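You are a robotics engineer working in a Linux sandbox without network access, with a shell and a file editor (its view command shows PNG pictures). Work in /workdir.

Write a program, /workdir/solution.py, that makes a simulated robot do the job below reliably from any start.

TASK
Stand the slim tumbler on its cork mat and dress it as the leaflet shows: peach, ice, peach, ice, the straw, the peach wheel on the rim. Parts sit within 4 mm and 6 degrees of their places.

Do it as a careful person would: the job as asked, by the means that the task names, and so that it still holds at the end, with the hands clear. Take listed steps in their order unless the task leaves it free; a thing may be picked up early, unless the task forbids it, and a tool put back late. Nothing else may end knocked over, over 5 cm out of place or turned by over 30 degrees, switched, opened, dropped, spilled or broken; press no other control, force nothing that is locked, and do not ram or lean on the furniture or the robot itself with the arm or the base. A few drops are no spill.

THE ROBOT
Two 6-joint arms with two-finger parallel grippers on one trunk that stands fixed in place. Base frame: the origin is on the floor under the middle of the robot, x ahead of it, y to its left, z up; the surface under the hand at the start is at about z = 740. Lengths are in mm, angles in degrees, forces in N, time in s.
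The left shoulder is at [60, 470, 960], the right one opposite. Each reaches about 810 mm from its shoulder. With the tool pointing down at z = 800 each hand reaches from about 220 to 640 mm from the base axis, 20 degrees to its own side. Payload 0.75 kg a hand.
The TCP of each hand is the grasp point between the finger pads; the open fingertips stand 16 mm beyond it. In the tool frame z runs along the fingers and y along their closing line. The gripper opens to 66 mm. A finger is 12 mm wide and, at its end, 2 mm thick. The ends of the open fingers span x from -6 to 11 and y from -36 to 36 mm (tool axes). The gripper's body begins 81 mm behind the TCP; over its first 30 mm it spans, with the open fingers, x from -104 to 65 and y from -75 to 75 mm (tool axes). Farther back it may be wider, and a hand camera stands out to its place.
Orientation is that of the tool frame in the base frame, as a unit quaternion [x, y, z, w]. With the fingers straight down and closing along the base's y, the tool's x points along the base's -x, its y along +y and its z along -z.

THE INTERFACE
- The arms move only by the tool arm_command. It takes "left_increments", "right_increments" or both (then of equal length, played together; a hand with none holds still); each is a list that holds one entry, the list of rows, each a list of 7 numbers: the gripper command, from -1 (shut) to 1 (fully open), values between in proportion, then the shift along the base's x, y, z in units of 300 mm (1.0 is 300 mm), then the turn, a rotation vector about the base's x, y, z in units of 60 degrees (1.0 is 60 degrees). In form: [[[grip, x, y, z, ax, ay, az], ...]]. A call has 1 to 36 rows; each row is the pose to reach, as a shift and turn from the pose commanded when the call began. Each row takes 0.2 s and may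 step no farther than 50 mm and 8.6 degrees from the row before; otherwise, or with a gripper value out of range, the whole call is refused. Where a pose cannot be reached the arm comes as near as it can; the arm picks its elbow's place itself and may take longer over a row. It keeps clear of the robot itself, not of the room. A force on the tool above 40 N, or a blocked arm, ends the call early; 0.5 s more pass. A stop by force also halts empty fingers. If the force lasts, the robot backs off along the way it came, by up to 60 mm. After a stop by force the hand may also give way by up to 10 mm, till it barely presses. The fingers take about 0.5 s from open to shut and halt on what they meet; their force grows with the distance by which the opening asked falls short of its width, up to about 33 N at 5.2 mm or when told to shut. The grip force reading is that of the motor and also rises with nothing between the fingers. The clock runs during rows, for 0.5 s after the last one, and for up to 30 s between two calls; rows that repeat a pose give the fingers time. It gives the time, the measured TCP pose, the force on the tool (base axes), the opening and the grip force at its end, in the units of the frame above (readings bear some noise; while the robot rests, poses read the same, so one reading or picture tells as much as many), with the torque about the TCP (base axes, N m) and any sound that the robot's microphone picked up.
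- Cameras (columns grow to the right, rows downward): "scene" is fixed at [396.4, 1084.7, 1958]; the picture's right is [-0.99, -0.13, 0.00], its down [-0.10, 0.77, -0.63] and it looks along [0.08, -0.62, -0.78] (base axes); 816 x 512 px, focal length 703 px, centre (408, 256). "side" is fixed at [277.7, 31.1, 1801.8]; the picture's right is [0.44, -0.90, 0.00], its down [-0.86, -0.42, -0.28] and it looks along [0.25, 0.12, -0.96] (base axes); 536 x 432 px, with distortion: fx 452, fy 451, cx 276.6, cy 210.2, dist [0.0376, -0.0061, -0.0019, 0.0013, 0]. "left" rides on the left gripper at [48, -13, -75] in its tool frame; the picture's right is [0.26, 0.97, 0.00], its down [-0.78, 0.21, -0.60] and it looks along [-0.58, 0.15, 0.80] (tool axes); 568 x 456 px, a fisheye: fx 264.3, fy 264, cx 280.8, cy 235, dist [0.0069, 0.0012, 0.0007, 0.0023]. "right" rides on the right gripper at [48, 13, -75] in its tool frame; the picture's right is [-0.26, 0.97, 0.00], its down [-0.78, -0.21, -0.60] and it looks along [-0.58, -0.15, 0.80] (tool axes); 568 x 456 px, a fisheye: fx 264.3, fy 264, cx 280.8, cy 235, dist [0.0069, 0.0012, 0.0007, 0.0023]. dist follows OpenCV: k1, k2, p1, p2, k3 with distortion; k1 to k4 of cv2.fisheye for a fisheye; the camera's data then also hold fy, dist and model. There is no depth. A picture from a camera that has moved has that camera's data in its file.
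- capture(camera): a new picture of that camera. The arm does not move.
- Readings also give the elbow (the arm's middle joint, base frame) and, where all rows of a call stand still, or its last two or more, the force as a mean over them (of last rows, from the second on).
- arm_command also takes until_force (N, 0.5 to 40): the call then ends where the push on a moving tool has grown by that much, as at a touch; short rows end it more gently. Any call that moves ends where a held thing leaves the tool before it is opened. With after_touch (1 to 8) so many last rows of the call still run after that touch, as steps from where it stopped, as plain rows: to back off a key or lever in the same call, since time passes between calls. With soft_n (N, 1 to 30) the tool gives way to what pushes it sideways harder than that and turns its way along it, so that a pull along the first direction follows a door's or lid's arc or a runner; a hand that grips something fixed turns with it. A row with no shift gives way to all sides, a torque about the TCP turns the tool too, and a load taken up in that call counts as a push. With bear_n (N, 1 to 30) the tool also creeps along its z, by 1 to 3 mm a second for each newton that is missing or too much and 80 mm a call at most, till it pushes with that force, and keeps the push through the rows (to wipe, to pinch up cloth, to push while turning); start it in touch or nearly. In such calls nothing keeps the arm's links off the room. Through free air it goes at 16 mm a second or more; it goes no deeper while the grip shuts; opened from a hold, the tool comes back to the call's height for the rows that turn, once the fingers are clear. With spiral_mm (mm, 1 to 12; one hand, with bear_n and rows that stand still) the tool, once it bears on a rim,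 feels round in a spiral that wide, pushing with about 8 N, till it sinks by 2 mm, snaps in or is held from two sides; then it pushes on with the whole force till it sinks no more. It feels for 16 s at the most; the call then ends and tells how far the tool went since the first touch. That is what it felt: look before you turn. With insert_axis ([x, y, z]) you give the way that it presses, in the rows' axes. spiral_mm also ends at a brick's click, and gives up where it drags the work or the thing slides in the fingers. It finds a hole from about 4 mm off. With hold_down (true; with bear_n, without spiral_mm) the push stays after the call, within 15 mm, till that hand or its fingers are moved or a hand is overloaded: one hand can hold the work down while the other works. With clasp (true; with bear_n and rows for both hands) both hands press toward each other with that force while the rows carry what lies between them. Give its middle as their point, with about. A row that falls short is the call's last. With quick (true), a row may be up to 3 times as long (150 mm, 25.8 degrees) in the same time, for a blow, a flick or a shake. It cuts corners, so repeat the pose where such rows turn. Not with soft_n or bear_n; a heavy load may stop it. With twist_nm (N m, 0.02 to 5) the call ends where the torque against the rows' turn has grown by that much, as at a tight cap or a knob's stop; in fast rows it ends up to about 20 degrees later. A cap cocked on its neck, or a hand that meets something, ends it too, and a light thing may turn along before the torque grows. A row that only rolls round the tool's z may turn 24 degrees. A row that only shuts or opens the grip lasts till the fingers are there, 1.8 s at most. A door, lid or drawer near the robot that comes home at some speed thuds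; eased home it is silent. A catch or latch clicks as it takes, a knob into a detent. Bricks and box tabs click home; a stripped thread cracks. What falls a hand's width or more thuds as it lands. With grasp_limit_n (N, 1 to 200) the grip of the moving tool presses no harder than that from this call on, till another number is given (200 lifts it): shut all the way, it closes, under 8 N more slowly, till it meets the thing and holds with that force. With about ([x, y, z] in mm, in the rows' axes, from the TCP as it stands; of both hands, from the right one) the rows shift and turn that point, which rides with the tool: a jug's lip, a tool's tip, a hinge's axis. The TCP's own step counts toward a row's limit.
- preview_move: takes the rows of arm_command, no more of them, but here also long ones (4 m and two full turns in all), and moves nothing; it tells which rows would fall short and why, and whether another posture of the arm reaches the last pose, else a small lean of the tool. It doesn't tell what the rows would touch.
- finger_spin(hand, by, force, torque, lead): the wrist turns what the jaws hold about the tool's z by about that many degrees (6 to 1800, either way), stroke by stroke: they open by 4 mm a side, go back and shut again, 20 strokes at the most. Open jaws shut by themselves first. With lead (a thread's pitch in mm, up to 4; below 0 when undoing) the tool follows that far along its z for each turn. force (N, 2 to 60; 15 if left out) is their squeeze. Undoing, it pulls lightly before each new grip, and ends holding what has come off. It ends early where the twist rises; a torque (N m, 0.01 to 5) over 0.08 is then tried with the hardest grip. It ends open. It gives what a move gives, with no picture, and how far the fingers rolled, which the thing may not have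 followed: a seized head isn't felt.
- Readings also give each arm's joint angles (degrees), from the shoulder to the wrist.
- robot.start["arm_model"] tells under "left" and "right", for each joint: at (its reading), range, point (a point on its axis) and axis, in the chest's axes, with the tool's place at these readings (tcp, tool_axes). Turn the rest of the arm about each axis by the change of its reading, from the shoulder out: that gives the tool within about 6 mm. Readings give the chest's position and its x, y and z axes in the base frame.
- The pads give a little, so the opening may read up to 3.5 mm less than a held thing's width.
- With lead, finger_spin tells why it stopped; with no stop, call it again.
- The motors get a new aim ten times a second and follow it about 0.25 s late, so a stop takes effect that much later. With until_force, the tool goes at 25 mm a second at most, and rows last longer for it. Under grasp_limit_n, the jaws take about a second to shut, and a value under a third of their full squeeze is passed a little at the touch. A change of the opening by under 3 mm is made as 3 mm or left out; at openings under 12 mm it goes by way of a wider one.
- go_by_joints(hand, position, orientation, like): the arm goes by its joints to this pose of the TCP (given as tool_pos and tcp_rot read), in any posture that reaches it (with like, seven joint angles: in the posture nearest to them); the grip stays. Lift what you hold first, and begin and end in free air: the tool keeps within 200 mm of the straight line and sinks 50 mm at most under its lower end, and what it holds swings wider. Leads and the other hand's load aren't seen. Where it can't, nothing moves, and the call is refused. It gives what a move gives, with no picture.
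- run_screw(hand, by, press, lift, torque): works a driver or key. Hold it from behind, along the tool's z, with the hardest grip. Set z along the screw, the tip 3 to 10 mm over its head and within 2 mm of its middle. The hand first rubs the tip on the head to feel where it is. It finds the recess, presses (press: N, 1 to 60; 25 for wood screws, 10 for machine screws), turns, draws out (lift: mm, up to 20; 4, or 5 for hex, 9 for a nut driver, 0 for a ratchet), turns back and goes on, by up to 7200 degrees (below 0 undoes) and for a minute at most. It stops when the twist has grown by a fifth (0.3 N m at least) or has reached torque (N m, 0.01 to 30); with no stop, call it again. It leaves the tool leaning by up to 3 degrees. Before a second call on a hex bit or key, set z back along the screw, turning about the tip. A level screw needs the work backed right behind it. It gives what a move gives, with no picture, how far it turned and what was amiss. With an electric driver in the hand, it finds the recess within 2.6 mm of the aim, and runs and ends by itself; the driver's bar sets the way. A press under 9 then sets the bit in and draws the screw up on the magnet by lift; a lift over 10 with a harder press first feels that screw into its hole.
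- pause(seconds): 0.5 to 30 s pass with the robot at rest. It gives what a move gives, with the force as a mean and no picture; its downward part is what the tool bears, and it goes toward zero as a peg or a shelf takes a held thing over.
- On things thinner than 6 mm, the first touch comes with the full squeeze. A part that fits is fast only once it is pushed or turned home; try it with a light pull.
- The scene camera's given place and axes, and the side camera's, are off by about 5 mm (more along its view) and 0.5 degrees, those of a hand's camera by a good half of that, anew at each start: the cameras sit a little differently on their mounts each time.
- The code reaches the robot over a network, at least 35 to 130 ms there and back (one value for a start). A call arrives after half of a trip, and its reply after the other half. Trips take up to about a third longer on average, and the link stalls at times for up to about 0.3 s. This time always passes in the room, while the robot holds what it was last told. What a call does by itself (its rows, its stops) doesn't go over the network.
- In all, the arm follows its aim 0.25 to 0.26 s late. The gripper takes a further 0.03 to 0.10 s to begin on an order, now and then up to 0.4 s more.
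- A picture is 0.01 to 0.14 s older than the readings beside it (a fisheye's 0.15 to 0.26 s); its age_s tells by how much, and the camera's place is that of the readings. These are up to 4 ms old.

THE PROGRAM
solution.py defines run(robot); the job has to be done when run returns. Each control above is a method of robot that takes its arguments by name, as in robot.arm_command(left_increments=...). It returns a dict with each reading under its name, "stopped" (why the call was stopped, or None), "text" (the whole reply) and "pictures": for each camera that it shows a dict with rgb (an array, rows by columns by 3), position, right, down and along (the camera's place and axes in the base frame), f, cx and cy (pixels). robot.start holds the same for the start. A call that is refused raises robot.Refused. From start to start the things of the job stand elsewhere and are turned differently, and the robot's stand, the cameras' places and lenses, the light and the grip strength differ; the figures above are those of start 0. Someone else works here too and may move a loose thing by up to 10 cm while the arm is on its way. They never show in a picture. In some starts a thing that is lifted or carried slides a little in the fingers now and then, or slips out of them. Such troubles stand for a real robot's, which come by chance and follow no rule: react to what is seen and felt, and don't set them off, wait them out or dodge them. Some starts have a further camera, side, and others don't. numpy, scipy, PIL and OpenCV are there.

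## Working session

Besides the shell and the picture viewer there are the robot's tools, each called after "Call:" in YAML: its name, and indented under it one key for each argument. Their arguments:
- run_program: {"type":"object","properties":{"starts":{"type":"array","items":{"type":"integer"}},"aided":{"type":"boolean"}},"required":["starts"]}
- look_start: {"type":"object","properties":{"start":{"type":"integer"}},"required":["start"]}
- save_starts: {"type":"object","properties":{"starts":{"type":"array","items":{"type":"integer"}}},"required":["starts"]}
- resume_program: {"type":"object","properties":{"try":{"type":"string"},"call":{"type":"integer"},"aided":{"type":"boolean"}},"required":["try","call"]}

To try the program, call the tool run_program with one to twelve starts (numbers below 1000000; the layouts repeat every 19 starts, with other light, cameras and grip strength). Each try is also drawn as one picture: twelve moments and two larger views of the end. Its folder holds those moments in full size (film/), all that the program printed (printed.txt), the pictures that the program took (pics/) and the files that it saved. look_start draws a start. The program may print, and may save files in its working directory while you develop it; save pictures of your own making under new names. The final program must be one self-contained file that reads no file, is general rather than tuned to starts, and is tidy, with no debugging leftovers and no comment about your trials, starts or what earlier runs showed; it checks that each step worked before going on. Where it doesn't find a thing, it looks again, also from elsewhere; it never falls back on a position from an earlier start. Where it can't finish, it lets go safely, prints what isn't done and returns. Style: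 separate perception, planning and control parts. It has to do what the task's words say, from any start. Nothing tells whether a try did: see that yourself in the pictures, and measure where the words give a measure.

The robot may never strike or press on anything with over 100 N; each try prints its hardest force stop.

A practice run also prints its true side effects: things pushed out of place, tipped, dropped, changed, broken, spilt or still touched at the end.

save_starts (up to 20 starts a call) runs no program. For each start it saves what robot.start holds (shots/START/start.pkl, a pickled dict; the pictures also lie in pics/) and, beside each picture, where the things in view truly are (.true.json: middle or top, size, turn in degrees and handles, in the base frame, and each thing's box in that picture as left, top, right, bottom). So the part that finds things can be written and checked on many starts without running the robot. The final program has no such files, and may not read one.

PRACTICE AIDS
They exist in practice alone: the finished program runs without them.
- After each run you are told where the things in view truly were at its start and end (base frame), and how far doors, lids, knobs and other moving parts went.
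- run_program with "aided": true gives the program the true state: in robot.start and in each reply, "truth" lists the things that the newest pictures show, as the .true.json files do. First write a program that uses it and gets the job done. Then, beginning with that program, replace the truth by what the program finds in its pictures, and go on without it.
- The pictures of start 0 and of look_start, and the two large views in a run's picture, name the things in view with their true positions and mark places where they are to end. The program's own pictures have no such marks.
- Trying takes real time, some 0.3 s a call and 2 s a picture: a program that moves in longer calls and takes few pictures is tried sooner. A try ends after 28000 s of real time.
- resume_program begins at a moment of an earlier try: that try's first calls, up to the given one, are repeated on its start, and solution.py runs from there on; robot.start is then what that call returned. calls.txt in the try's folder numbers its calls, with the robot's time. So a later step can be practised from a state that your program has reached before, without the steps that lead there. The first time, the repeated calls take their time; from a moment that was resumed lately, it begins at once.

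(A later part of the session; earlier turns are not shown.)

```bash
cd /workdir && cat src/p2_perception.py
```

```text
# ======================================================================================
# The things
# ======================================================================================

GLASS_RADIUS, GLASS_BORE, GLASS_HEIGHT, GLASS_DEPTH = 29.0, 26.0, 160.0, 146.0
MAT_RECESS = 6.0
STRAW_RADIUS, STRAW_LENGTH = 3.0, 190.0
WHEEL_RADIUS, WHEEL_THICKNESS, WHEEL_SLIT = 25.0, 10.0, 21.0
PEACH_SIDE, ICE_SIDE = 27.5, 33.0


@dataclass(eq=False)
class Kind:
    """What a thing looks like: a convex shape that stands out in one colour channel."""
    shape: np.ndarray
    channel: str
    level: float            # the channel's usual step at the outline
    height: float = 0.0     # of its origin over what it stands on
    period: float = 0.0     # the turn about its z after which it looks the same; 0 if round
    radius: float = 0.0     # of the blob that it makes, seen from above
    tall: bool = False      # whether it may hide other things
    share: float = 1.0      # the part of the outline that shows in the channel
    bulk: np.ndarray = None     # points all over it, where the shape alone won't do

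    def __post_init__(self):
        self.bulk = self.shape if self.bulk is None else self.bulk


MAT = Kind(np.vstack([ring(46.9, -11), ring(48.7, -1.5), ring(47.3, 0)]), "warm", 35, 11, 0, 48)
GLASS = Kind(np.vstack([ring(r, z) for r, z in [(29.6, -18.2), (30, -2.2), (29.4, -0.6), (27.8, 0)]]),
             "pink", 22, GLASS_HEIGHT, 0, 29, True,
             bulk=np.vstack([ring(GLASS_RADIUS, z, 24) for z in np.linspace(-GLASS_HEIGHT, 0, 9)]))
BOARD = Kind(np.vstack([rounded_rectangle(169.3, 109.3, 3, z) for z in (-10, 0)]), "warm", 35, 10, 180, 66)
PAN = Kind(np.vstack([rounded_rectangle(142, 91.5, 12, -0.7), rounded_rectangle(120, 70, 11, -12)]),
           "warm", 25, 12, 180, 55)
PAN_FLOOR = rounded_rectangle(120, 70, 10, -10)
STAND = Kind(rounded_cube(50, 1), "warm", 35, 25, 90, 30, True)
PEACH = Kind(rounded_cube(PEACH_SIDE, 2.2), "yellow", 70, 14.4, 90, 17, True)
ICE = Kind(rounded_cube(ICE_SIDE, 6), "rough", 60, 17.5, 90, 19, True)
WHEEL = Kind(np.vstack([ring(WHEEL_RADIUS, s * WHEEL_THICKNESS / 2)[:, [0, 2, 1]] for s in (-1, 1)]),
             "yellow", 70, 36, 180, 17, True)
STRAW = Kind(np.vstack([ring(STRAW_RADIUS, s * STRAW_LENGTH / 2, 12) for s in (-1, 1)]), "pink", 90, 101, 0, 3, True, 0.5,
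             np.vstack([ring(STRAW_RADIUS, z * STRAW_LENGTH, 4) for z in np.linspace(-0.5, 0.5, 39)]))

# Cuts through a finger in the tool frame: z, then the spans of x and of y beyond half the opening.
FINGER_CUTS = [(16.35, (-1.94, 7.95), (0.0, 1.7)), (-14, (-12.7, 14.05), (2.9, 14.9)),
               (-36, (-21, 22), (4.5, 27)), (-62, (-30, 31), (3, 44)), (-82, (-30, 31), (3, 44))]


def finger_part(width, sign, part):
    return np.array([[x, sign * (width / 2 + y), z]
                     for z, xs, ys in FINGER_CUTS[part:part + 2] for x in xs for y in ys])


# ======================================================================================
# Perception: pictures
# ======================================================================================

class Picture:
    """One picture with its lens, its colours balanced on the blue table."""
    TABLE_COLOUR = np.array([125.0, 143.0, 163.0], np.float32)
    FISHEYE_FIELD = 63.0

    def __init__(self, camera, data):
        self.camera, self.data = camera, data
        self.fisheye = data.get("model") == "fisheye"
        self.pose = pose(data["position"], from_axes([data["right"], data["down"], data["along"]]))
        self.rgb = cv2.GaussianBlur(np.asarray(data["rgb"], np.float32), (0, 0), 0.6)
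        self.blind = np.zeros(self.rgb.shape[:2], np.uint8)
        if self.fisheye:
            self.blind[:] = 1
            centre = (round(data["cx"]), round(data["cy"]))
            cv2.circle(self.blind, centre, int(data["f"] * np.radians(self.FISHEYE_FIELD)), 0, -1)
        self.blind[:2], self.blind[-2:], self.blind[:, :2], self.blind[:, -2:] = 1, 1, 1, 1
        self.channels = {}

    @property
    def eye(self):
        return self.pose[:3, 3]

    def pixels(self, points):
        x, y, z = np.moveaxis((points - self.eye) @ self.pose[:3, :3], -1, 0)
        k = self.data.get("dist", [0.0] * 5)
        if self.fisheye:
            r = np.hypot(x, y) + 1e-9
            t = np.minimum(np.arctan2(r, z), 1.8)
            scale = t * np.polyval([k[3], k[2], k[1], k[0], 1], t * t) / r
            a, b = x * scale, y * scale
        else:
            a, b = x / np.maximum(z, 1), y / np.maximum(z, 1)
            r2 = np.minimum(a * a + b * b, 2.0)
            scale = np.polyval([k[4], k[1], k[0], 1], r2)
            a, b = (a * scale + 2 * k[2] * a * b + k[3] * (r2 + 2 * a * a),
                    b * scale + 2 * k[3] * a * b + k[2] * (r2 + 2 * b * b))
        f = self.data["f"]
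        return np.stack([f * a + self.data["cx"], self.data.get("fy", f) * b + self.data["cy"]], -1)

    def scale_at(self, point):
        """Pixels per mm at this point."""
        return self.data["f"] / length(point - self.eye)

    def balance(self, gain):
        """Scales the colours to give the table its own. The given gain serves if too little of it shows."""
        grid = np.stack(np.meshgrid(np.arange(380, 760, 8), np.arange(-220, 660, 8), [TABLE]), -1).reshape(-1, 3)
        uv = self.pixels(grid)
        colours = nearest(self.rgb, uv)[nearest(self.blind, uv) == 0]
        colours = colours[colours[:, 2] > max(60, 0.6 * np.median(colours[:, 2]))] if len(colours) else colours
        if len(colours) > 150:
            blueness = colours[:, 2] / (colours[:, 0] + 1)
            gain = self.TABLE_COLOUR / np.median(colours[blueness >= np.quantile(blueness, 0.35)], axis=0)
        self.rgb = self.rgb * gain
        return gain

    def channel(self, name):
        if name not in self.channels:
            r, g, b = np.moveaxis(self.rgb, -1, 0)
            self.channels[name] = {
                "warm": lambda: r - b * self.TABLE_COLOUR[0] / self.TABLE_COLOUR[2],
                "pink": lambda: np.maximum(r - 2 * g + b, 0),
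                "yellow": lambda: np.maximum((r + g) / 2 - b, 0),
                "dark": lambda: np.maximum(160 - self.rgb.max(2), 0),
                "rough": lambda: self.roughness((r + g + b) / 3),
            }[name]()
        return self.channels[name]

    def roughness(self, grey):
        """Patches of texture that stand out from the grain. Clear ice shows in no other way."""
        slope = np.hypot(cv2.Sobel(grey, -1, 1, 0), cv2.Sobel(grey, -1, 0, 1)) / 8
        grain = np.quantile(slope[self.blind == 0], 0.3)
        rough = np.clip(35 * (slope - 3 * grain - 0.5), 0, 90).astype(np.float32)
        return cv2.morphologyEx(rough, cv2.MORPH_CLOSE, cv2.getStructuringElement(cv2.MORPH_ELLIPSE, (9, 9)))

    def shown(self, kind):
        """How much each pixel looks like a thing of this kind, from 0 to 1."""
        return np.clip(self.channel(kind.channel) / (1.5 * kind.level), 0, 1)

    def cover(self, mask, points, margin):
        """Marks in the mask what the convex hull of the points hides."""
        outline = Outline(self, points, 6)
        if len(outline.uv) > 2:
            polygon = [np.round(outline.uv).astype(np.int32)]
            cv2.fillPoly(mask, polygon, 1)
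            cv2.polylines(mask, polygon, True, 1, 2 * margin + 1)

    def region(self, points, margin):
        mask = np.zeros_like(self.blind)
        self.cover(mask, points, margin)
        return mask


def nearest(image, uv):
    columns = np.clip(np.round(uv[..., 0]).astype(int), 0, image.shape[1] - 1)
    rows = np.clip(np.round(uv[..., 1]).astype(int), 0, image.shape[0] - 1)
    return image[rows, columns]


class Outline:
    """Evenly spaced points on the outline of a convex shape, as a picture would show it."""

    def __init__(self, picture, corners, spacing=3.0):
        self.picture = picture
        rays = unit(corners - picture.eye)
        middle = unit(rays.min(0) + rays.max(0))
        if (rays @ middle).min() < 0.05 or (rays @ picture.pose[:3, 2]).max() < 0.2:
            self.points, self.uv, self.normals = np.zeros((0, 3)), np.zeros((0, 2)), np.zeros((0, 2))
            return
        flat = rays @ turn_onto(UP, middle)
        first = cv2.convexHull((1000 * flat[:, :2] / flat[:, 2:]).astype(np.float32), returnPoints=False).ravel()
        second = np.roll(first, -1)
        spans = np.linalg.norm(rays[first] - rays[second], axis=1) * picture.data["f"]
        ends = np.r_[0, np.cumsum(spans)]
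        count = int(np.clip(ends[-1] / spacing, 24, 240))
        along = (np.arange(count) + 0.5) * ends[-1] / count
        k = np.searchsorted(ends, along) - 1
        a, b = corners[first[k]], corners[second[k]]
        self.points = a + (b - a) * ((along - ends[k]) / spans[k])[:, None]
        self.uv = picture.pixels(self.points)
        tangents = unit(picture.pixels(self.points + 0.05 * unit(b - a)) - self.uv)
        self.normals = tangents[:, ::-1] * [1, -1] * np.sign(picture.pose[:3, 2] @ middle + 1.0)

    def motion(self, origin):
        """How the points move in the picture with a twist of the shape about the origin."""
        slopes = np.stack([self.picture.pixels(self.points + 0.05 * e) - self.uv for e in np.eye(3)], -1) / 0.05
        return np.concatenate([slopes, np.radians(np.cross((self.points - origin)[:, None], slopes))], -1)

    def in_sight(self, hidden):
        return nearest(hidden, self.uv) == 0

    def contrast(self, shown, hidden, shifts, reach):
        """For each set of shifts of the points, the mean step from outside to inside."""
        uv = self.uv + shifts
        seen = nearest(hidden, uv) == 0
        steps = nearest(shown, uv - reach * self.normals) - nearest(shown, uv + reach * self.normals)
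        return (steps * seen).sum(-1) / np.maximum(seen.sum(-1), 0.6 * len(self.uv))

    def edges(self, channel, reach):
        """For each point, how far outward the picture's best edge lies, and its step."""
        offsets = np.arange(-reach - 2, reach + 2.01, 0.5)
        uv = self.uv[:, None] + offsets[:, None] * self.normals[:, None]
        profile = map_coordinates(channel, [uv[..., 1], uv[..., 0]], order=1, mode="nearest")
        steps, offsets = profile[:, :-6] - profile[:, 6:], offsets[3:-3]
        best = np.clip(np.argmax(steps * np.exp(-0.5 * (offsets / reach) ** 2), 1), 1, len(offsets) - 2)
        before, peak, after = (steps[np.arange(len(best)), best + k] for k in (-1, 0, 1))
        fine = np.clip(0.5 * (before - after) / np.minimum(before - 2 * peak + after, -1e-6), -1, 1)
        return offsets[best] + 0.5 * fine, peak


@dataclass
class Match:
    """A shape fitted to a picture. Its unknowns are scaled to a prior spread of one."""
    values: np.ndarray
    covariance: np.ndarray
    visible: float = 0.0    # the part of the outline that is in sight
    support: float = 0.0    # the part of that which lies on an edge
    contrast: float = 0.0


def coarse_match(picture, kind, T, root, hidden):
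    """Tries the poses within the prior, given by its root, on a grid."""
    corners = placed(T, kind.shape)
    outline = Outline(picture, corners, 7)
    seen = outline.in_sight(hidden)
    if not len(seen):
        return np.zeros(6)
    motion = outline.motion(T[:3, 3]) @ root
    used = motion[seen] if seen.mean() > 0.3 else motion
    _, spreads, axes = np.linalg.svd(used.reshape(-1, 6) / np.sqrt(len(used)), full_matrices=False)
    step = max(1.5, np.cbrt(np.prod(np.maximum(7 * spreads[:3], 2)) / 12000))
    ticks = [np.arange(-n, n + 1) * step / max(s, 1e-6) for s in spreads[:3] for n in [int(3.5 * s / step)]]
    grid = np.stack(np.meshgrid(*ticks), -1).reshape(-1, 3)
    grid = grid[(grid ** 2).sum(1) < 3.6 ** 2] @ axes[:3]
    scores = outline.contrast(picture.shown(kind), hidden, np.einsum("pij,gj->gpi", motion, grid), max(2.0, step))
    return grid[np.argmax(scores - 0.006 * (grid ** 2).sum(1))]


def match(picture, kind, T, root, hidden, search=True):
    """Fits the outline of a shape near pose T to the edges in a picture."""
    values = coarse_match(picture, kind, T, root, hidden) if search else np.zeros(6)
    channel = picture.shown(kind) * 1.5 * kind.level if kind is MAT else picture.channel(kind.channel)
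    scale = picture.scale_at(T[:3, 3])
    growth, drift, noise = 0.4 + 0.15 * scale, 0.15 + 0.1 * scale, 0.7 + 0.1 * scale
    for reach in (6, 4, 3, 2.5, 2.5):
        moved = nudged(T, root @ values)
        outline = Outline(picture, placed(moved, kind.shape))
        seen = outline.in_sight(hidden)
        if seen.sum() < 8:
            return Match(values, np.eye(6))
        offsets, steps = outline.edges(channel, reach)
        good = seen & (steps > 0.3 * kind.level)
        rows = np.einsum("pi,pij->pj", outline.normals, outline.motion(moved[:3, 3])) @ root
        A = np.c_[rows, np.full(len(rows), growth), drift * outline.normals][good]
        wanted = (offsets + rows @ values)[good]
        unknowns = np.r_[values, 0, 0, 0]
        for softness in (reach, reach / 2, 1.0):
            weights = 1 / (1 + ((wanted - A @ unknowns) / (softness * noise)) ** 2) / noise ** 2
            covariance = np.linalg.inv((A.T * weights) @ A + np.eye(9))
            unknowns = covariance @ (A.T * weights) @ wanted
        values = unknowns[:6]
    support = (abs(wanted - A @ unknowns) < 1.5 * noise).sum() / seen.sum() / kind.share
    contrast = outline.contrast(picture.shown(kind), hidden, 0.0, 2.0) / kind.share
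    return Match(values, covariance[:6, :6], seen.mean(), support, float(contrast))


# ======================================================================================
# Perception: the estimate of the world
# ======================================================================================

class Body:
    """A camera or a thing. Its pose is in the base frame, or in the tool frame of its holder."""

    def __init__(self, name, kind, span):
        self.name, self.kind, self.span = name, kind, span
        self.pose, self.holder, self.fit = None, None, None
        self.last_place = None      # where it was when it went missing


class ArmModel:
    """Where an arm's tool truly is: its readings plus a joint offset, a sag and a wobble."""
    OFFSET = np.array([1.5, 1.5, 1.5, 2.5, 2.5, 2.5])
    SAG = np.array([0.0, 0.5, 0.5, 0.7, 0.7, 0.0])
    WOBBLE = np.array([0.04, 0.06, 0.06, 0.12, 0.12, 0.12])

    def __init__(self, start, side, span):
        self.side, self.span = side, span
        self.kinematics = Kinematics(start, side)
        self.errors = np.zeros(18)
        self.read(start)

    def read(self, reply):
        rotation = Rotation.from_quat(reply[self.side + "_tcp_rot"]).as_matrix()
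        self.reading = pose(reply[self.side + "_tool_pos"], rotation)
        self.joints = np.array(reply[self.side + "_joint angles"])[Kinematics.JOINTS]
        self.width = reply[self.side + "_grip_width"]

    def error_terms(self):
        T, J, points = self.kinematics.forward(self.joints)
        levers = np.cross(placed(T, [0, 0, -100]) - points, -UP)
        return np.hstack([np.eye(6), np.diag((levers * J[3:].T).sum(1) / 500), np.eye(6)])

    def true_joints(self):
        return self.joints + self.error_terms() @ self.errors

    def tool(self):
        """The tool's true pose, and its twist per unit of each error."""
        true, J, _ = self.kinematics.forward(self.true_joints())
        return true @ inverse(self.kinematics.forward(self.joints)[0]) @ self.reading, J @ self.error_terms()


class World:
    """A Kalman filter over the poses of the cameras and things and over the arms' errors."""
    THINGS = {"mat": MAT, "glass": GLASS, "board": BOARD, "pan": PAN, "stand": STAND, "peach 1": PEACH,
              "peach 2": PEACH, "wheel": WHEEL, "ice 1": ICE, "ice 2": ICE, "straw": STRAW}

    def __init__(self, start):
        self.cov = np.zeros((0, 0))
        self.arms, self.cameras, self.told_mounts, self.gains = {}, {}, {}, {}
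        for side in SIDES:
            spreads = np.r_[ArmModel.OFFSET, ArmModel.SAG, ArmModel.WOBBLE]
            self.arms[side] = ArmModel(start, side, self.add_unknowns(spreads))
        for name, data in start["pictures"].items():
            camera = self.cameras[name] = Body(name, None, self.add_unknowns(np.zeros(6)))
            told = Picture(name, data).pose
            if name in SIDES:
                self.told_mounts[name] = inverse(self.arms[name].reading) @ told
                self.put(camera, self.told_mounts[name], [3, 3, 3, 0.25, 0.25, 0.25], name)
            else:
                self.put(camera, told, [6, 6, 7, 0.5, 0.5, 0.5])
        self.things = {name: Body(name, kind, self.add_unknowns(np.zeros(6))) for name, kind in self.THINGS.items()}

    def add_unknowns(self, spreads):
        span = slice(len(self.cov), len(self.cov) + len(spreads))
        self.cov = np.pad(self.cov, (0, len(spreads)))
        self.loosen(span, spreads)
        return span

    def loosen(self, span, spreads):
        self.cov[span, span] += np.diag(np.square(spreads))

    def put(self, body, T, spreads, holder=None):
        """Starts a body's estimate anew."""
        body.pose, body.holder = T, holder
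        self.cov[body.span], self.cov[:, body.span] = 0, 0
        self.loosen(body.span, spreads)

    def lose(self, thing):
        if thing.pose is not None:
            thing.last_place = self.place(thing)
        thing.pose, thing.holder = None, None

    def known(self):
        return [thing for thing in self.things.values() if thing.pose is not None]

    def tool(self, side):
        return self.arms[side].tool()[0]

    def where(self, body):
        return body.pose if body.holder is None else self.tool(body.holder) @ body.pose

    def place(self, body):
        return self.where(body)[:3, 3]

    def load(self, side):
        return next((thing for thing in self.known() if thing.holder == side), None)

    def read(self, reply):
        """Takes new readings. The farther an arm has moved, the less is known of its wobble."""
        for arm in self.arms.values():
            before = arm.joints
            arm.read(reply)
            kept = np.exp(-length(arm.joints - before) / 25 - 0.02)
            wobble = slice(arm.span.stop - 6, arm.span.stop)
            arm.errors[12:] *= kept
            self.cov[wobble] *= kept
            self.cov[:, wobble] *= kept
            self.loosen(wobble, ArmModel.WOBBLE * np.sqrt(1 - kept ** 2))

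    def sensitivity(self, body, point):
        """The body's twist about a point for a unit of each unknown."""
        G = np.zeros((6, len(self.cov)))
        axes = np.eye(3)
        if body.holder is not None:
            arm = self.arms[body.holder]
            tool, J = arm.tool()
            G[:, arm.span], axes = twists_at(point - tool[:3, 3], J), tool[:3, :3]
        if body.span is not None:
            G[:, body.span] = twists_at(point - self.where(body)[:3, 3], np.kron(np.eye(2), axes))
        return G

    def correct(self, change):
        for arm in self.arms.values():
            arm.errors += change[arm.span]
        for body in [*self.cameras.values(), *self.known()]:
            body.pose = nudged(body.pose, change[body.span])

    def develop(self, name, data):
        """Makes a Picture of a camera's data."""
        picture = Picture(name, data)
        if name in SIDES:
            self.arms[name].reading = picture.pose @ inverse(self.told_mounts[name])
        picture.pose = self.where(self.cameras[name])
        picture.field = picture.blind.copy()
        for side, sign, part in itertools.product(SIDES, (-1, 1), range(len(FINGER_CUTS) - 1)):
            corners = placed(self.tool(side), finger_part(self.arms[side].width, sign, part))
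            picture.cover(picture.blind, corners, 3)
        self.gains[name] = picture.balance(self.gains.get(name, np.ones(3, np.float32)))
        return picture

    def ground(self, point):
        """The height of what a thing at this place would stand on."""
        for name, floor, reach in (("board", 0, (85, 55)), ("pan", -10, (68, 43)), ("mat", -MAT_RECESS, (8, 8))):
            base = self.things[name]
            if base.pose is not None and (abs(placed(inverse(base.pose), point)[:2]) < reach).all():
                return base.pose[2, 3] + floor
        return TABLE

    def inside(self, name, points):
        """Which of the points lie within the glass or the stand."""
        vessel = self.things[name]
        if vessel.pose is None:
            return np.zeros(len(points), bool)
        local = placed(inverse(self.where(vessel)), points)
        return (np.hypot(local[:, 0], local[:, 1]) < GLASS_BORE) & (local[:, 2] < vessel.kind.bulk[:, 2].max())

    def hidden(self, picture, thing, T=None):
        """The mask of where the thing can't be made out: at pose T, or wherever it may be."""
        mask, glass, pan = picture.blind.copy(), self.things["glass"], self.things["pan"]
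        if thing.kind is STRAW and T is not None:
            points = placed(T, STRAW.bulk)
            sunk = self.inside("glass", points) | self.inside("stand", points)
            if sunk.any():
                picture.cover(mask, points[sunk], 10)
            return mask
        if T is not None and thing is not glass and self.inside("glass", placed(T, thing.kind.bulk)).all():
            return mask | 1 - picture.region(placed(self.where(glass), ring(GLASS_BORE - 1, -18)), 0)
        if thing.kind is ICE and pan.pose is not None:
            mask |= picture.region(placed(pan.pose, PAN.shape), 5) > picture.region(placed(pan.pose, PAN_FLOOR), 0)
        for other in self.known():
            at = self.where(other)
            nearer = T is None or length(at[:3, 3] - picture.eye) < length(T[:3, 3] - picture.eye)
            if other is not thing and other.kind.tall and nearer:
                picture.cover(mask, placed(at, other.kind.bulk), 2)
        return mask

    def measure(self, picture, thing, hidden=None, search=True):
        """Fits a thing to the picture and, if it fits, corrects the estimate.

        Returns True if it was seen, False if it is missing, and None if its place is out of sight.
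        """
        camera = self.cameras[picture.camera]
        picture.pose, T = self.where(camera), self.where(thing)
        H = self.sensitivity(thing, T[:3, 3]) - self.sensitivity(camera, T[:3, 3])
        variances, axes = np.linalg.eigh(H @ self.cov @ H.T)
        spreads = np.sqrt(np.maximum(variances, 1e-8))
        hidden = self.hidden(picture, thing, T) if hidden is None else hidden
        fit = thing.fit = match(picture, thing.kind, T, axes * spreads, hidden, search)
        if fit.visible < 0.35 * thing.kind.share:
            return None
        if fit.support < 0.5 or fit.values @ fit.values > 36:
            return False
        gain = self.cov @ H.T @ axes / spreads
        self.correct(gain @ fit.values)
        self.cov -= gain @ (np.eye(6) - fit.covariance) @ gain.T
        picture.pose = self.where(camera)
        return True

    def observe(self, picture, things):
        """Measures the things in turn. A large correction is refined in a second pass."""
        prior, before = self.cov.copy(), picture.pose
        seen = {thing: self.measure(picture, thing) for thing in things}
        if length(twist_between(before, picture.pose)[3:]) > 0.8:
            self.cov = prior
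            for thing in sorted(things, key=lambda thing: not seen[thing]):
                seen[thing] = self.measure(picture, thing, search=not seen[thing])
        return seen

    def calibrate_mount(self, picture):
        """Finds how a hand's camera sits from where it shows the fingertips."""
        side = picture.camera
        width = self.arms[side].width
        prior = self.cov.copy()
        for search, sign in itertools.product((True, False), (-1, 1)):
            if sign < 0:
                self.cov = prior.copy()
            tip = Body("fingertip", Kind(finger_part(width, sign, 0), "dark", 60), None)
            tip.pose, tip.holder = np.eye(4), side
            hidden = picture.field.copy()
            picture.pose = self.where(self.cameras[side])
            picture.cover(hidden, placed(self.tool(side), finger_part(width, sign, 1)), 2)
            if not self.measure(picture, tip, hidden, search):
                return False
        return True


# ======================================================================================
# Perception: searching
# ======================================================================================

WORK_AREA = ((280.0, -300.0), (820.0, 760.0))


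def around(point, reach):
    return np.maximum(point[:2] - reach, WORK_AREA[0]), np.minimum(point[:2] + reach, WORK_AREA[1])


def blobs(picture, kind, z, area, hidden, count):
    """The likeliest places at height z for a blob of this kind."""
    cell = 2.0
    grid = np.stack(np.meshgrid(*(np.arange(a - 80, b + 80, cell) for a, b in zip(*area)), [z], indexing="ij"), -1)
    grid = grid[:, :, 0]
    uv = picture.pixels(grid).astype(np.float32)
    seen = (nearest(hidden, uv) == 0).astype(np.float32)
    shown = cv2.remap(picture.shown(kind), uv[..., 0], uv[..., 1], cv2.INTER_LINEAR) * seen
    r = np.hypot(*np.meshgrid(*[np.arange(-60, 61) * cell] * 2)) / kind.radius
    inside, outside = (abs(r - 0.95) < 0.15, abs(r - 1.5) < 0.2) if kind is GLASS else (r < 0.9, abs(r - 1.4) < 0.25)

    def mean(region):
        weights = region.astype(np.float32) / region.sum()
        return cv2.filter2D(shown, -1, weights) / np.maximum(cv2.filter2D(seen, -1, weights), 0.6)

    score = mean(inside) - mean(outside)
    score[((grid[..., :2] < area[0]) | (grid[..., :2] > area[1])).any(-1)] = 0
    places = []
    while len(places) < count and score.max() > 0.08:
        places.append(grid[np.unravel_index(score.argmax(), score.shape)])
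        score[np.linalg.norm(grid - places[-1], axis=-1) < kind.radius] = 0
    return places


def candidates(picture, kind, z, area, hidden, count=6):
    """Upright things of this kind in the picture, best first, as (score, pose)."""
    found = []
    for place in blobs(picture, kind, z, area, hidden, count):
        slack = 0.15 * kind.radius + 2
        root = np.diag([slack, slack, 0.3, 0.3, 0.3, 5.0 if kind.period else 1e-3])
        best = (0.0, None)
        for yaw in np.arange(0, kind.period or 1, 22.5):
            T = pose(place, turn(yaw * UP))
            fit = match(picture, kind, T, root, hidden)
            if fit.visible > 0.45 and fit.contrast * fit.support > best[0]:
                best = (fit.contrast * fit.support, nudged(T, root @ fit.values))
        if best[1] is not None:
            found.append(best)
    return sorted(found, key=lambda item: -item[0])
```

```bash
cd /workdir && cat src/p3_eyes.py src/p4_planning.py src/p5_control.py
```

```text
class Eyes:
    """Takes pictures and keeps the world up to date with them."""
    SURE = 0.42     # the least score of a find

    def __init__(self, robot, world):
        self.robot, self.world = robot, world
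        self.picture, self.calibrated = None, set()

    def capture(self, camera):
        data = self.robot.capture(camera=camera)["pictures"][camera]
        self.picture = self.world.develop(camera, data)
        if camera in SIDES and camera not in self.calibrated and self.world.calibrate_mount(self.picture):
            self.calibrated.add(camera)
        return self.picture

    def look(self, camera, picture=None):
        """Measures the known things in a new picture, the large ones first. Returns which of them it shows."""
        self.picture = picture or self.capture(camera)
        things = [thing for thing in self.world.known()
                  if thing.kind is not ICE or length(self.world.place(thing) - self.picture.eye) < 300]
        return defaultdict(lambda: None, self.world.observe(self.picture, things))

    def spot(self, thing, area=WORK_AREA, ground=TABLE):
        """Searches the last picture for a thing and, if it is there, takes it into the world."""
        world, picture, kind = self.world, self.picture, thing.kind
        hidden = world.hidden(picture, thing)
        taken = [world.place(other) for other in world.known() if other.kind.channel == kind.channel]
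        for score, T in candidates(picture, kind, ground + kind.height, area, hidden):
            if score > self.SURE and all(length(T[:2, 3] - place[:2]) > 20 for place in taken):
                ray = T[:3, 3] - picture.eye
                T = shifted(T, ray * (world.ground(T[:3, 3]) + kind.height - T[2, 3]) / ray[2])
                tilt = 1.5 if kind is ICE else 0.3
                world.put(thing, T, [25, 25, 0.5, tilt, tilt, 8 if kind.period else 0])
                if world.measure(picture, thing, search=False):
                    return True
                thing.pose = None
        return False

    def spot_at(self, thing, T, spreads):
        """Searches the last picture for a thing near a pose."""
        self.world.put(thing, T, spreads)
        if not self.world.measure(self.picture, thing):
            thing.pose = None
        return thing.pose is not None
# ======================================================================================
# Planning
# ======================================================================================

PAD = np.array([3.0, 0.0, 12.0])    # where the fingers touch what they hold, in the tool frame
FULL_WIDTH = 66.0


class Trouble(Exception):
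    """A step did not work out."""


def hand_at(point, heading, lean):
    """The pose with the pads at the point, the fingers closing level and leaning along the heading."""
    ahead, c, s = direction(heading), np.cos(np.radians(lean)), np.sin(np.radians(lean))
    x, z = -c * ahead - s * UP, s * ahead - c * UP
    R = np.array([x, np.cross(z, x), z]).T
    return pose(point - R @ PAD, R)


def holding(held, T, heading=None):
    """The hand's pose that brings its load to pose T. A round load is turned to give the hand this heading."""
    if heading is not None:
        T = T @ pose(rotation=turn((heading - heading_of(inverse(held))) * UP))
    return T @ inverse(held)


def centred(held, kind):
    """A thing's pose in the tool frame once the pads have closed on it."""
    if kind is STRAW:
        spin = turn_onto(held[:3, 2], held[:3, 2] * [1, 0, 1])
        held = pose(PAD) @ pose(rotation=spin) @ pose(-PAD) @ held
    return shifted(held, [0, -held[1, 3], 0])


def heading_of(T):
    return bearing(T[:3, 1]) - 90


def hand_boxes(width):
    """Boxes round the gripper in the tool frame, as pairs of corners."""
    boxes = [((-108, -25, -150), (-30, 25, -80)), ((-42, -75, -140), (42, 75, -80)),
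             ((35, -28, -110), (66, 28, -62)), ((-38, -38, -240), (38, 38, -140))]
    for z0, z1, x0, x1, thick in [(8, 16, -6, 11, 5), (0, 8, -8, 12, 9), (-15, 0, -13, 14, 15),
                                  (-35, -15, -20, 20, 24), (-80, -35, -30, 33, 40)]:
        boxes += [((x0, width / 2, z0), (x1, width / 2 + thick, z1)),
                  ((x0, -width / 2 - thick, z0), (x1, -width / 2, z1))]
    return np.array(boxes, float)


def box_points(boxes, spacing):
    return np.vstack([np.stack(np.meshgrid(*(np.linspace(a, b, 2 + int((b - a) / spacing)) for a, b in zip(*box))),
                               -1).reshape(-1, 3) for box in boxes])


def distance_to_boxes(points, boxes):
    outside = np.maximum(boxes[:, 0] - points[:, None], points[:, None] - boxes[:, 1])
    return float(np.sqrt((np.maximum(outside, 0) ** 2).sum(-1).min()))


class Planner:
    """Picks poses and routes for one arm."""
    LONGEST_REACH = 594.0   # from shoulder to wrist

    def __init__(self, world, side):
        self.world, self.side = world, side
        self.model = world.arms[side]
        self.kinematics = self.model.kinematics

    def outward(self, point):
        return bearing(point - self.kinematics.shoulder)

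    def wrist(self, T):
        """The wrist's place as seen from the shoulder."""
        return placed(T, [0, 0, -200]) - self.kinematics.shoulder

    def within_reach(self, T):
        """The pose, drawn in toward the shoulder as far as is needed."""
        wrist = self.wrist(T)
        excess = length(wrist[:2]) - np.sqrt((self.LONGEST_REACH - 3) ** 2 - wrist[2] ** 2)
        return shifted(T, -max(excess, 0) * direction(bearing(wrist)))

    def view(self, point, height, lean=15.0, swing=0.0):
        """A pose from which the hand's camera sees a point well."""
        heading = self.outward(point) + swing
        ahead = (height + 70) * np.tan(np.radians(lean + 8)) - 65
        return self.within_reach(hand_at(point + height * UP - ahead * direction(heading), heading, lean))

    def view_down(self, point):
        """A pose with the hand's camera at the point, from where it sees what is right below."""
        mount = self.world.cameras[self.side].pose[:3, 3]
        spin = pose(rotation=turn(-90 * UP))
        options = [(lean / 5, pose(point - T[:3, :3] @ mount, T[:3, :3]))
                   for lean in range(15, 45, 5) for T in [hand_at(point, self.outward(point), lean) @ spin]]
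        return self.choose(options, FULL_WIDTH, rise=0.0)

    def present(self):
        return self.kinematics.solve(self.world.tool(self.side), self.model.true_joints())

    def posture(self, T):
        """The joints for a pose, with the elbow up and the wrist bent the usual way."""
        joints = self.kinematics.solve(T, [-bearing(self.wrist(T)), 30, 70, 0, 60, 0])
        if joints[4] < 0:
            joints[3:] = joints[3] + 180, -joints[4], joints[5] + 180
        return wrapped(joints)

    def strain(self, T):
        """How awkward a pose is for the arm; infinite if it is out of reach."""
        reach = length(self.wrist(T))
        if reach > self.LONGEST_REACH:
            return np.inf
        joints, limits = self.posture(T), self.kinematics.limits
        miss = length(twist_between(self.kinematics.forward(joints)[0], T))
        if miss > 0.5 or joints[4] < 12 or (joints < limits[:, 0] + 8).any() or (joints > limits[:, 1] - 8).any():
            return np.inf
        return max(reach - 555, 0) / 4 + max(30 - joints[4], 0) / 2

    def clearance(self, T, width, ignore=()):
        """The least gap that the hand and its load leave to the things and the table."""
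        boxes, to_tool = hand_boxes(width), inverse(T)
        gaps = [placed(T, box_points(boxes, 1e3))[:, 2].min() - TABLE]
        loads = [placed(T @ thing.pose, thing.kind.bulk) for thing in self.world.known() if thing.holder == self.side]
        for thing in self.world.known():
            if thing not in ignore and thing.holder != self.side:
                at, bulk = self.world.where(thing), thing.kind.bulk
                gaps.append(distance_to_boxes(placed(to_tool @ at, bulk), boxes))
                bounds = np.array([[bulk.min(0), bulk.max(0)]])
                gaps += [distance_to_boxes(placed(inverse(at), load), bounds) for load in loads]
        for other in self.world.arms.values():
            at = self.world.tool(other.side)
            if other is not self.model and length(at[:3, 3] - T[:3, 3]) < 350:
                gaps.append(distance_to_boxes(placed(to_tool @ at, box_points(hand_boxes(other.width), 25)), boxes))
        return min(gaps)

    def choose(self, options, width, ignore=(), rise=60.0):
        """The best of (cost, pose, ...) options that the hand can come down to from above."""
        best, best_cost = None, np.inf
        for option in sorted(options, key=lambda option: option[0]):
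            cost, T = option[:2]
            if cost >= best_cost:
                break
            cost += max(self.strain(T), self.strain(shifted(T, rise * UP)))
            if cost < best_cost:
                gap = min(self.clearance(shifted(T, dz * UP), width, ignore) for dz in (0, rise / 2, rise))
                cost += np.inf if gap < 2 else 2 * max(12 - gap, 0)
                if cost < best_cost:
                    best, best_cost = option, cost
        if best is None:
            raise Trouble("no pose is in reach and clear")
        return best[1:] if len(best) > 2 else best[1]

    def line(self, joints, goal, step=26.0):
        """Joint steps that take the tool straight to the goal."""
        start = self.kinematics.forward(joints)[0]
        way = twist_between(start, goal)
        count = int(np.ceil(max(length(way[:3]) / step, length(way[3:]) / min(5.5, step / 2), 1)))
        path = []
        for k in range(1, count + 1):
            joints = self.kinematics.solve(nudged(start, way * k / count), joints)
            path.append(joints)
        return path

    def sweep(self, joints, goal, step=26.0):
        """Even joint steps to the goal."""
        way = self.posture(goal) - joints
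        speeds = np.array([self.kinematics.forward(joints + f * way)[1] @ way for f in np.linspace(0, 1, 7)])
        count = int(np.ceil(max(np.linalg.norm(speeds[:, :3], axis=1).max() / step,
                                np.linalg.norm(speeds[:, 3:], axis=1).max() / 5.5, abs(way).max() / 9, 1)))
        return [joints + way * k / count for k in range(1, count + 1)]

    def route(self, goal, width, level=False, step=26.0, gap=14.0, ignore=()):
        """Up, across and down to the goal, as low as is clear. With level, a load stays upright."""
        joints, here = self.present(), self.world.tool(self.side)
        ends = min(self.clearance(here, width, ignore), self.clearance(goal, width, ignore))
        for height in max(here[2, 3], goal[2, 3]) + np.arange(0, 260, 15):
            first, second = (self.within_reach(shifted(T, (height - T[2, 3]) * UP)) for T in (here, goal))
            up = self.line(joints, first, step) if height > here[2, 3] + 1 else []
            across = (self.line if level else self.sweep)(up[-1] if up else joints, second, step)
            wanted = gap if height > max(here[2, 3], goal[2, 3]) else min(gap, max(ends - 1, 8))
            if all(self.clearance(self.kinematics.forward(q)[0], width, ignore) >= wanted for q in across):
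                return up + across + (self.line(across[-1], goal, step) if height > goal[2, 3] + 1 else [])
        raise Trouble("no clear route")

# ======================================================================================
# Control
# ======================================================================================

class Arm:
    """Drives one arm. Its joints stick, so each command leads the way that a joint is going."""
    PLAY = np.array([0.10, 0.72, 0.13, 0.13, 0.18, 0.11])   # the lead that a joint needs to move
    MOST_ROWS = 34

    def __init__(self, robot, world, side):
        self.robot, self.world, self.side = robot, world, side
        self.plan, self.model = Planner(world, side), world.arms[side]
        self.opening, self.held_width = FULL_WIDTH, 0.0
        self.forget_command()

    @property
    def tool(self):
        return self.world.tool(self.side)

    @property
    def width(self):
        return self.model.width

    def forget_command(self):
        self.command, self.lead = self.model.joints.copy(), np.zeros(6)

    def play(self, joints):
        T, _, points = self.model.kinematics.forward(joints)
        reach = length((placed(T, [0, 0, -100]) - points[1])[:2])
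        return self.PLAY * [1, reach / 525, 1, 1, 1, 1]

    def send(self, commands, **options):
        """Plays joint commands as rows. Returns why the call was stopped, or None."""
        forward = self.model.kinematics.forward
        start = forward(self.command)[0]
        rows = [[float(self.opening / 33 - 1), *map(float, twist_between(start, forward(q)[0]) / ([300] * 3 + [60] * 3))]
                for q in commands]
        try:
            reply = self.robot.arm_command(**{self.side + "_increments": [rows]}, **options)
        except self.robot.Refused as refusal:
            raise Trouble(f"a move was refused: {refusal}")
        self.world.read(reply)
        self.command = commands[-1]
        if reply["stopped"]:
            self.forget_command()
        return reply["stopped"]

    def follow(self, path, rest=2, **options):
        """Moves along a path of true joint angles, then rests for some rows."""
        joints, command, commands = self.plan.present(), self.command, []
        for following in path:
            step, play = following - joints, self.play(following)
            lead = np.clip(self.lead + step * play / 0.025, -play, play)
            command = command + step + lead - self.lead
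            commands.append(command)
            joints, self.lead = following, lead
        commands += [command] * rest
        for first in range(0, len(commands), self.MOST_ROWS):
            stopped = self.send(commands[first:first + self.MOST_ROWS], **options)
            if stopped:
                raise Trouble(f"the {self.side} arm was stopped: {stopped}")

    def slide(self, goal, step=26.0, **options):
        self.follow(self.plan.line(self.plan.present(), goal, step), **options)

    def rise(self, height, step=26.0):
        self.slide(self.plan.within_reach(shifted(self.tool, height * UP)), step)

    def travel(self, goal, **options):
        self.follow(self.plan.route(goal, self.width, **options))

    def settle(self, goal, across=0.6, down=1.2, angle=0.6, tries=7):
        """Corrects the pose till it is at the goal, asking a little less with each try."""
        for attempt in range(tries):
            error = twist_between(self.tool, goal) / (1 + 0.15 * attempt)
            if length(error[:2]) < across and abs(error[2]) < down and length(error[3:]) < angle:
                return
            self.slide(goal, 10.0, rest=1)

    def open(self, width=FULL_WIDTH):
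        self.opening = min(width, FULL_WIDTH)
        self.send([self.command] * 2)

    def shut(self, force):
        """Shuts the fingers with this force at most. Returns the width at which they halt."""
        self.opening = 0.0
        self.send([self.command] * 3, grasp_limit_n=force)
        for _ in range(6):
            before = self.width
            self.send([self.command] * 2)
            if abs(self.width - before) < 0.3:
                break
        return self.width
```

```bash
cd /workdir && cat src/p6_job.py
```

```text
# ======================================================================================
# The job: finding, taking and carrying
# ======================================================================================

@dataclass
class Grip:
    """How a thing is taken."""
    force: float
    opening: float      # of the fingers on their way in
    width: float        # of the thing between them
    depth: float        # how far the thing stands out over the pads


class Worker:
    """The skills that the steps share."""
    HOMES = {PEACH: "board", WHEEL: "board", ICE: "pan", STRAW: "stand"}
    CLOSE_VIEWS = [(140, 25, 0), (110, 30, 30), (110, 30, -30)]     # height, lean, swing
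    LOOKOUTS = {"left": [(540, 310), (450, 90), (560, 520), (620, 130), (400, 300), (400, 520)],
                "right": [(520, -110), (420, -200), (420, 0)]}
    PARKING = {"left": (400, 480), "right": (400, -340)}

    def __init__(self, robot):
        self.robot = robot
        self.world = World(robot.start)
        self.eyes = Eyes(robot, self.world)
        self.arms = {side: Arm(robot, self.world, side) for side in SIDES}
        self.left, self.right = self.arms["left"], self.arms["right"]
        self.things, self.where, self.place = self.world.things, self.world.where, self.world.place
        self.done = set()

    def park(self, arm):
        point = np.array([*self.PARKING[arm.side], 1010.0])
        goal = hand_at(point, arm.plan.outward(point), 15)
        if length(twist_between(arm.tool, goal)) > 30:
            arm.travel(goal)

    def survey(self):
        """Takes stock with the fixed cameras and from over the middle of the table."""
        large = [self.things[name] for name in ("glass", "mat", "board", "pan", "stand")]
        for camera, data in self.robot.start["pictures"].items():
            if camera not in SIDES:
                self.eyes.look(camera, self.world.develop(camera, data))
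                for thing in large:
                    if thing.pose is None:
                        self.eyes.spot(thing)
        self.park(self.right)
        self.view(self.left, np.array([*self.LOOKOUTS["left"][0], TABLE]), 290)

    def view(self, arm, point, height, lean=15.0, swing=0.0):
        """Looks at a place with a hand's camera, and drops from the world what is plainly not there."""
        arm.travel(arm.plan.view(point * [1, 1, 0] + TABLE * UP, height, lean, swing))
        for thing, seen in self.eyes.look(arm.side).items():
            if seen is False and thing.holder is None and thing.fit.visible > 0.8:
                print("gone", thing.name, thing.fit.support)
                self.world.lose(thing)

    def find(self, thing):
        """Searches from one viewpoint after another till the thing's place is known."""
        if thing.pose is None and not any(self.search(thing)):
            raise Trouble(f"the {thing.name} is not to be found")

    def search(self, thing):
        arm = self.right if thing.kind in (STAND, STRAW) else self.left
        small, last = thing.kind in self.HOMES, thing.last_place
        if small:
            home = self.things[self.HOMES[thing.kind]]
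            for height, lean, swing in self.CLOSE_VIEWS:
                self.find(home)
                self.view(arm, self.place(home), height + 110 * (thing.kind is STRAW), lean, swing)
                if home.pose is not None:
                    self.spot_contents(home)
                yield thing.pose is not None
        elif last is not None:
            yield self.eyes.spot(thing, around(last, 130))
        if last is not None:
            self.view(arm, last, 200 if small else 290)
            yield self.eyes.spot(thing, around(last, 160))
        for point in self.LOOKOUTS[arm.side]:
            for camera in self.world.cameras.keys() - set(SIDES) if not small else ():
                self.eyes.look(camera)
                yield self.eyes.spot(thing)
            self.view(arm, np.array([*point, TABLE]), 200 if small else 290)
            yield self.eyes.spot(thing)

    def spot_contents(self, home):
        for name in ("wheel", "peach 1", "peach 2", "ice 1", "ice 2", "straw"):
            thing, point = self.things[name], self.place(home)
            if self.HOMES[thing.kind] == home.name and thing.pose is None and thing not in self.done:
                if thing.kind is STRAW:
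                    self.eyes.spot_at(thing, pose(point + (STRAW.height - STAND.height) * UP), [3, 3, 1, 2, 2, 0])
                else:
                    self.eyes.spot(thing, around(point, 1.4 * home.kind.radius), self.world.ground(point))

    def confirm(self, arm, thing):
        """Looks with the hand's camera, and fails if the thing is not where it was."""
        seen = self.eyes.look(arm.side)[thing]
        if seen is False:
            self.world.lose(thing)
            raise Trouble(f"the {thing.name} is no longer in its place")
        return seen

    def take(self, arm, thing, choose, grip):
        """Comes in along the thing's z to the hand's pose that choose gives, and shuts the fingers."""
        def backed(distance):
            T = self.where(thing)
            return shifted(T @ grasp, distance * T[:3, 2])

        grasp = inverse(self.where(thing)) @ choose()
        arm.opening = FULL_WIDTH
        arm.travel(arm.plan.within_reach(backed(grip.depth + 70)))
        self.confirm(arm, thing)
        arm.opening = grip.opening
        grasp = inverse(self.where(thing)) @ choose()
        for distance in (grip.depth + 35, grip.depth + 12, 0):
            arm.slide(backed(distance), 14.0)
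            if distance < grip.depth + 20:
                arm.settle(backed(distance))
            self.confirm(arm, thing)
        arm.settle(backed(0), across=1.0, down=1.5, angle=1.0)
        held = inverse(arm.tool) @ self.where(thing)
        width = arm.shut(grip.force)
        print("took", thing.name, "off", (held @ grasp)[:3, 3], "width", width)
        if not -5 < width - grip.width < 6:
            arm.open(grip.opening)
            self.world.lose(thing)
            raise Trouble(f"the fingers did not close on the {thing.name}")
        self.world.put(thing, centred(held, thing.kind), [0.8, 0.5, 0.8, 0.7, 1.0, 1.0], arm.side)
        arm.held_width = width

    def check_load(self, arm):
        """Measures how the load lies in the fingers now. Returns which things the picture shows."""
        thing = self.world.load(arm.side)
        if arm.width < arm.held_width - 4:
            raise Trouble(f"the {thing.name} has slipped out of the fingers")
        self.world.loosen(thing.span, [0.4, 0.1, 0.6, 0.2, 0.7, 0.2])
        seen = self.eyes.look(arm.side)
        if seen[thing] is False:
            self.world.loosen(thing.span, [5, 0.5, 8, 2, 8, 2])
            print("slid?", thing.name, self.world.measure(self.eyes.picture, thing))
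        return seen

    def bring(self, arm, goal, target, step=10.0):
        """Checks the load and the thing that it goes to, then moves straight to the pose that goal gives."""
        if self.check_load(arm)[target] is False:
            self.world.lose(target)
            raise Trouble(f"the {target.name} is no longer in its place")
        arm.slide(goal(), step)
        arm.settle(goal())

    def let_go(self, arm, spreads, wider=FULL_WIDTH):
        thing = self.world.load(arm.side)
        T = self.where(thing)
        arm.open(arm.width + wider)
        self.world.put(thing, T, spreads)


# ======================================================================================
# The job: its steps
# ======================================================================================

class Job(Worker):
    TRIES = 5

    def __init__(self, robot):
        super().__init__(robot)
        self.glass, self.mat, self.straw, self.wheel = (self.things[n] for n in ("glass", "mat", "straw", "wheel"))
        self.column = 0.0
        self.pieces = []

    def stand_glass(self):
        arm, glass, mat = self.left, self.glass, self.mat

        def seat():
            return self.place(mat) + (GLASS_HEIGHT - MAT_RECESS) * UP

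        def choose():
            point, heading = self.place(glass) - 28 * UP, arm.plan.outward(seat())
            options = [(abs(lean - 20) / 3 + abs(swing) / 10 + arm.plan.strain(hand_at(seat(), heading, lean)),
                        hand_at(point, arm.plan.outward(point) + swing, lean))
                       for lean in range(10, 50, 5) for swing in (-30, -15, 0, 15, 30)]
            return arm.plan.choose(options, FULL_WIDTH, [glass])

        def over_seat(height):
            return holding(glass.pose, pose(seat() + height * UP), arm.plan.outward(seat()))

        self.find(mat)
        if glass.holder is None:
            self.find(glass)
            self.take(arm, glass, choose, Grip(25, FULL_WIDTH, 2 * GLASS_RADIUS, 28))
            arm.rise(26, 10.0)
        self.check_load(arm)
        arm.travel(over_seat(22), level=True, step=14.0, gap=10.0)
        for height in (14, 9, 9):
            self.bring(arm, lambda: over_seat(height), mat, 8.0)
        for height in (3, -2):
            arm.slide(over_seat(height), 3.0)
        self.let_go(arm, [2, 2, 2, 1, 1, 0])
        self.eyes.look("left")
        arm.rise(60, 14.0)
        self.confirm(arm, glass)
        offset = self.place(glass) - seat()
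        print("glass offset", offset, "tilt", angle_between(self.where(glass)[:3, 2], UP))
        if length(offset) > 3.2:
            raise Trouble("the glass is not in the middle of its mat")

    def add_piece(self, piece):
        arm, glass = self.left, self.glass
        grip = Grip(5, 44, PEACH_SIDE, 10) if piece.kind is PEACH else Grip(10, 52, ICE_SIDE, 13)

        def choose():
            T, over = self.where(piece), self.place(glass) + 50 * UP
            options = [(abs(lean - 18) / 3 + arm.plan.strain(hand_at(over, self.column, lean)),
                        hand_at(T[:3, 3] + 4 * UP, bearing(T[:3, 0]) + quarter, lean))
                       for lean in range(0, 48, 6) for quarter in (0, 90, 180, 270)]
            return arm.plan.choose(options, grip.opening, [piece])

        def over_glass(height):
            return holding(piece.pose, pose(self.place(glass) + height * UP), self.column)

        self.find(glass)
        if piece.holder is None:
            self.find(piece)
            self.take(arm, piece, choose, grip)
            arm.rise(45)
        self.check_load(arm)
        arm.travel(over_glass(52))
        for height in (26, 3, 3):
            self.bring(arm, lambda: over_glass(height), glass)
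        print("drop", self.place(piece) - self.place(glass), "lean", angle_between(arm.tool[:3, 2], -UP))
        arm.open(arm.width + 4)
        self.world.lose(piece)
        self.done.add(piece)
        arm.rise(30)
        arm.opening = FULL_WIDTH
        arm.travel(arm.plan.view_down(self.place(glass) + 120 * UP))
        self.confirm(arm, glass)
        level = sum(side for side, _ in self.pieces) + (grip.width + 1) / 2 - GLASS_DEPTH
        seen = self.eyes.spot_at(piece, pose(self.place(glass) + level * UP, turn(self.column * UP)), [4, 4, 2, 2, 2, 15])
        print("in glass", seen, piece.fit.visible, piece.fit.support, seen and (self.place(piece) - self.place(glass), bearing(piece.pose[:3, 0])))
        self.pieces.append((grip.width + 1, seen and shifted(piece.pose, -self.place(glass))))
        self.world.lose(piece)

    def fetch_straw(self):
        arm, straw = self.right, self.straw

        def choose():
            T = self.where(straw)
            heading = arm.plan.outward(T[:3, 3]) - bearing(T[:3, 0])
            options = [(abs(swing - 30) / 10 + abs(lean - 70) / 5, T @ hand_at(0 * UP, heading + swing, lean))
                       for swing in range(-45, 61, 15) for lean in (60, 70)]
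            return arm.plan.choose(options, 40, [straw], rise=110)

        self.park(self.left)
        self.find(straw)
        self.take(arm, straw, choose, Grip(4, 40, 2 * STRAW_RADIUS, STRAW_LENGTH / 2))
        arm.slide(shifted(arm.tool, 65 * self.where(straw)[:3, 2]), 10.0)

    def hand_over(self):
        giver, taker, straw = self.right, self.left, self.straw
        meeting = pose((420, 0, 930), turn(25 * direction(190)))
        giver.travel(holding(straw.pose, meeting, 90))
        self.check_load(giver)

        def choose():
            T = self.where(straw)
            facing = heading_of(inverse(T) @ giver.tool) + 180
            return T @ hand_at((STRAW_LENGTH / 2 - 12) * UP, facing, 29)

        self.take(taker, straw, choose, Grip(4, 40, 2 * STRAW_RADIUS, 12))
        giver.open(30)
        giver.slide(giver.tool @ pose((0, 0, -50)), 14.0)
        self.check_load(taker)
        giver.opening = FULL_WIDTH
        self.park(giver)

    def add_straw(self):
        arm, straw, glass = self.left, self.straw, self.glass
        self.find(glass)
        if straw.holder is None:
            self.fetch_straw()
        if straw.holder == "right":
            self.hand_over()
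        side = self.column + 90

        def sunk(depth):
            centre = self.place(glass) + 21.8 * direction(side) + (STRAW_LENGTH / 2 - depth) * UP
            return holding(straw.pose, pose(centre), self.column)

        self.check_load(arm)
        arm.travel(sunk(-25))
        for depth in (-8, -8, 15, 40, 75, 110, GLASS_DEPTH - 3):
            self.bring(arm, lambda: sunk(depth), glass, 7.0)
            print("straw", depth, straw.pose[:3, 3], straw.pose[:3, 2], straw.fit.visible, straw.fit.support)
        self.let_go(arm, [2, 2, 3, 2, 2, 0], 10)
        arm.rise(40, 10.0)
        arm.open()
        print("straw", self.eyes.look("left")[straw], self.place(straw) - self.place(glass))
        self.done.add(straw)

    def add_wheel(self):
        arm, wheel, glass = self.left, self.wheel, self.glass
        side = self.column - 90

        def seat(height, flip):
            point = self.place(glass) + 27.6 * direction(side) + (WHEEL_RADIUS - WHEEL_SLIT + height) * UP
            return pose(point, turn((side + flip) * UP))

        def choose():
            T, options = self.where(wheel), []
            for flip, lean in itertools.product((0, 180), range(0, 50, 5)):
                grasp = hand_at(12 * UP, flip, lean)
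                options.append((abs(lean - 22) / 3 + arm.plan.strain(seat(30, -flip) @ grasp), T @ grasp))
            return arm.plan.choose(options, 34, [wheel], rise=40)

        self.find(glass)
        if wheel.holder is None:
            self.find(wheel)
            self.take(arm, wheel, choose, Grip(5, 34, WHEEL_THICKNESS, 13))
            arm.rise(40, 8.0)
        self.check_load(arm)
        flip = min((0, 180), key=lambda flip: arm.plan.strain(holding(wheel.pose, seat(30, flip))))
        arm.travel(holding(wheel.pose, seat(50, flip)))
        for height in (27, 27, 12, 0):
            self.bring(arm, lambda: holding(wheel.pose, seat(height, flip)), glass, 5.0)
            print("wheel", height, wheel.pose[:3, 3], wheel.fit.visible, wheel.fit.support)
        self.let_go(arm, [2, 2, 2, 2, 2, 2], 14)
        arm.rise(50, 10.0)
        arm.open()
        print("wheel", self.eyes.look("left")[wheel], twist_between(seat(0, flip), wheel.pose))

    def recover(self):
        for arm in self.arms.values():
            load = self.world.load(arm.side)
            if load is not None and arm.width < arm.held_width - 4:
                self.world.lose(load)
                arm.open()

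    def complete(self, step):
        for _ in range(self.TRIES):
            try:
                step()
                return True
            except Trouble as trouble:
                print(f"Trying again, as {trouble}.")
                self.recover()
        return False

    def run(self):
        steps = [("the survey", self.survey), ("the glass on its mat", self.stand_glass)]
        steps += [(name, lambda name=name: self.add_piece(self.things[name])) for name in ("peach 1", "ice 1", "peach 2", "ice 2")]
        steps += [("the straw", self.add_straw), ("the wheel", self.add_wheel)]
        for index, (title, step) in enumerate(steps):
            if not self.complete(step):
                print("Not done:", ", ".join(title for title, _ in steps[index:]))
                return
        self.park(self.left)
        self.eyes.look("scene")


def run(robot):
    Job(robot).run()
```

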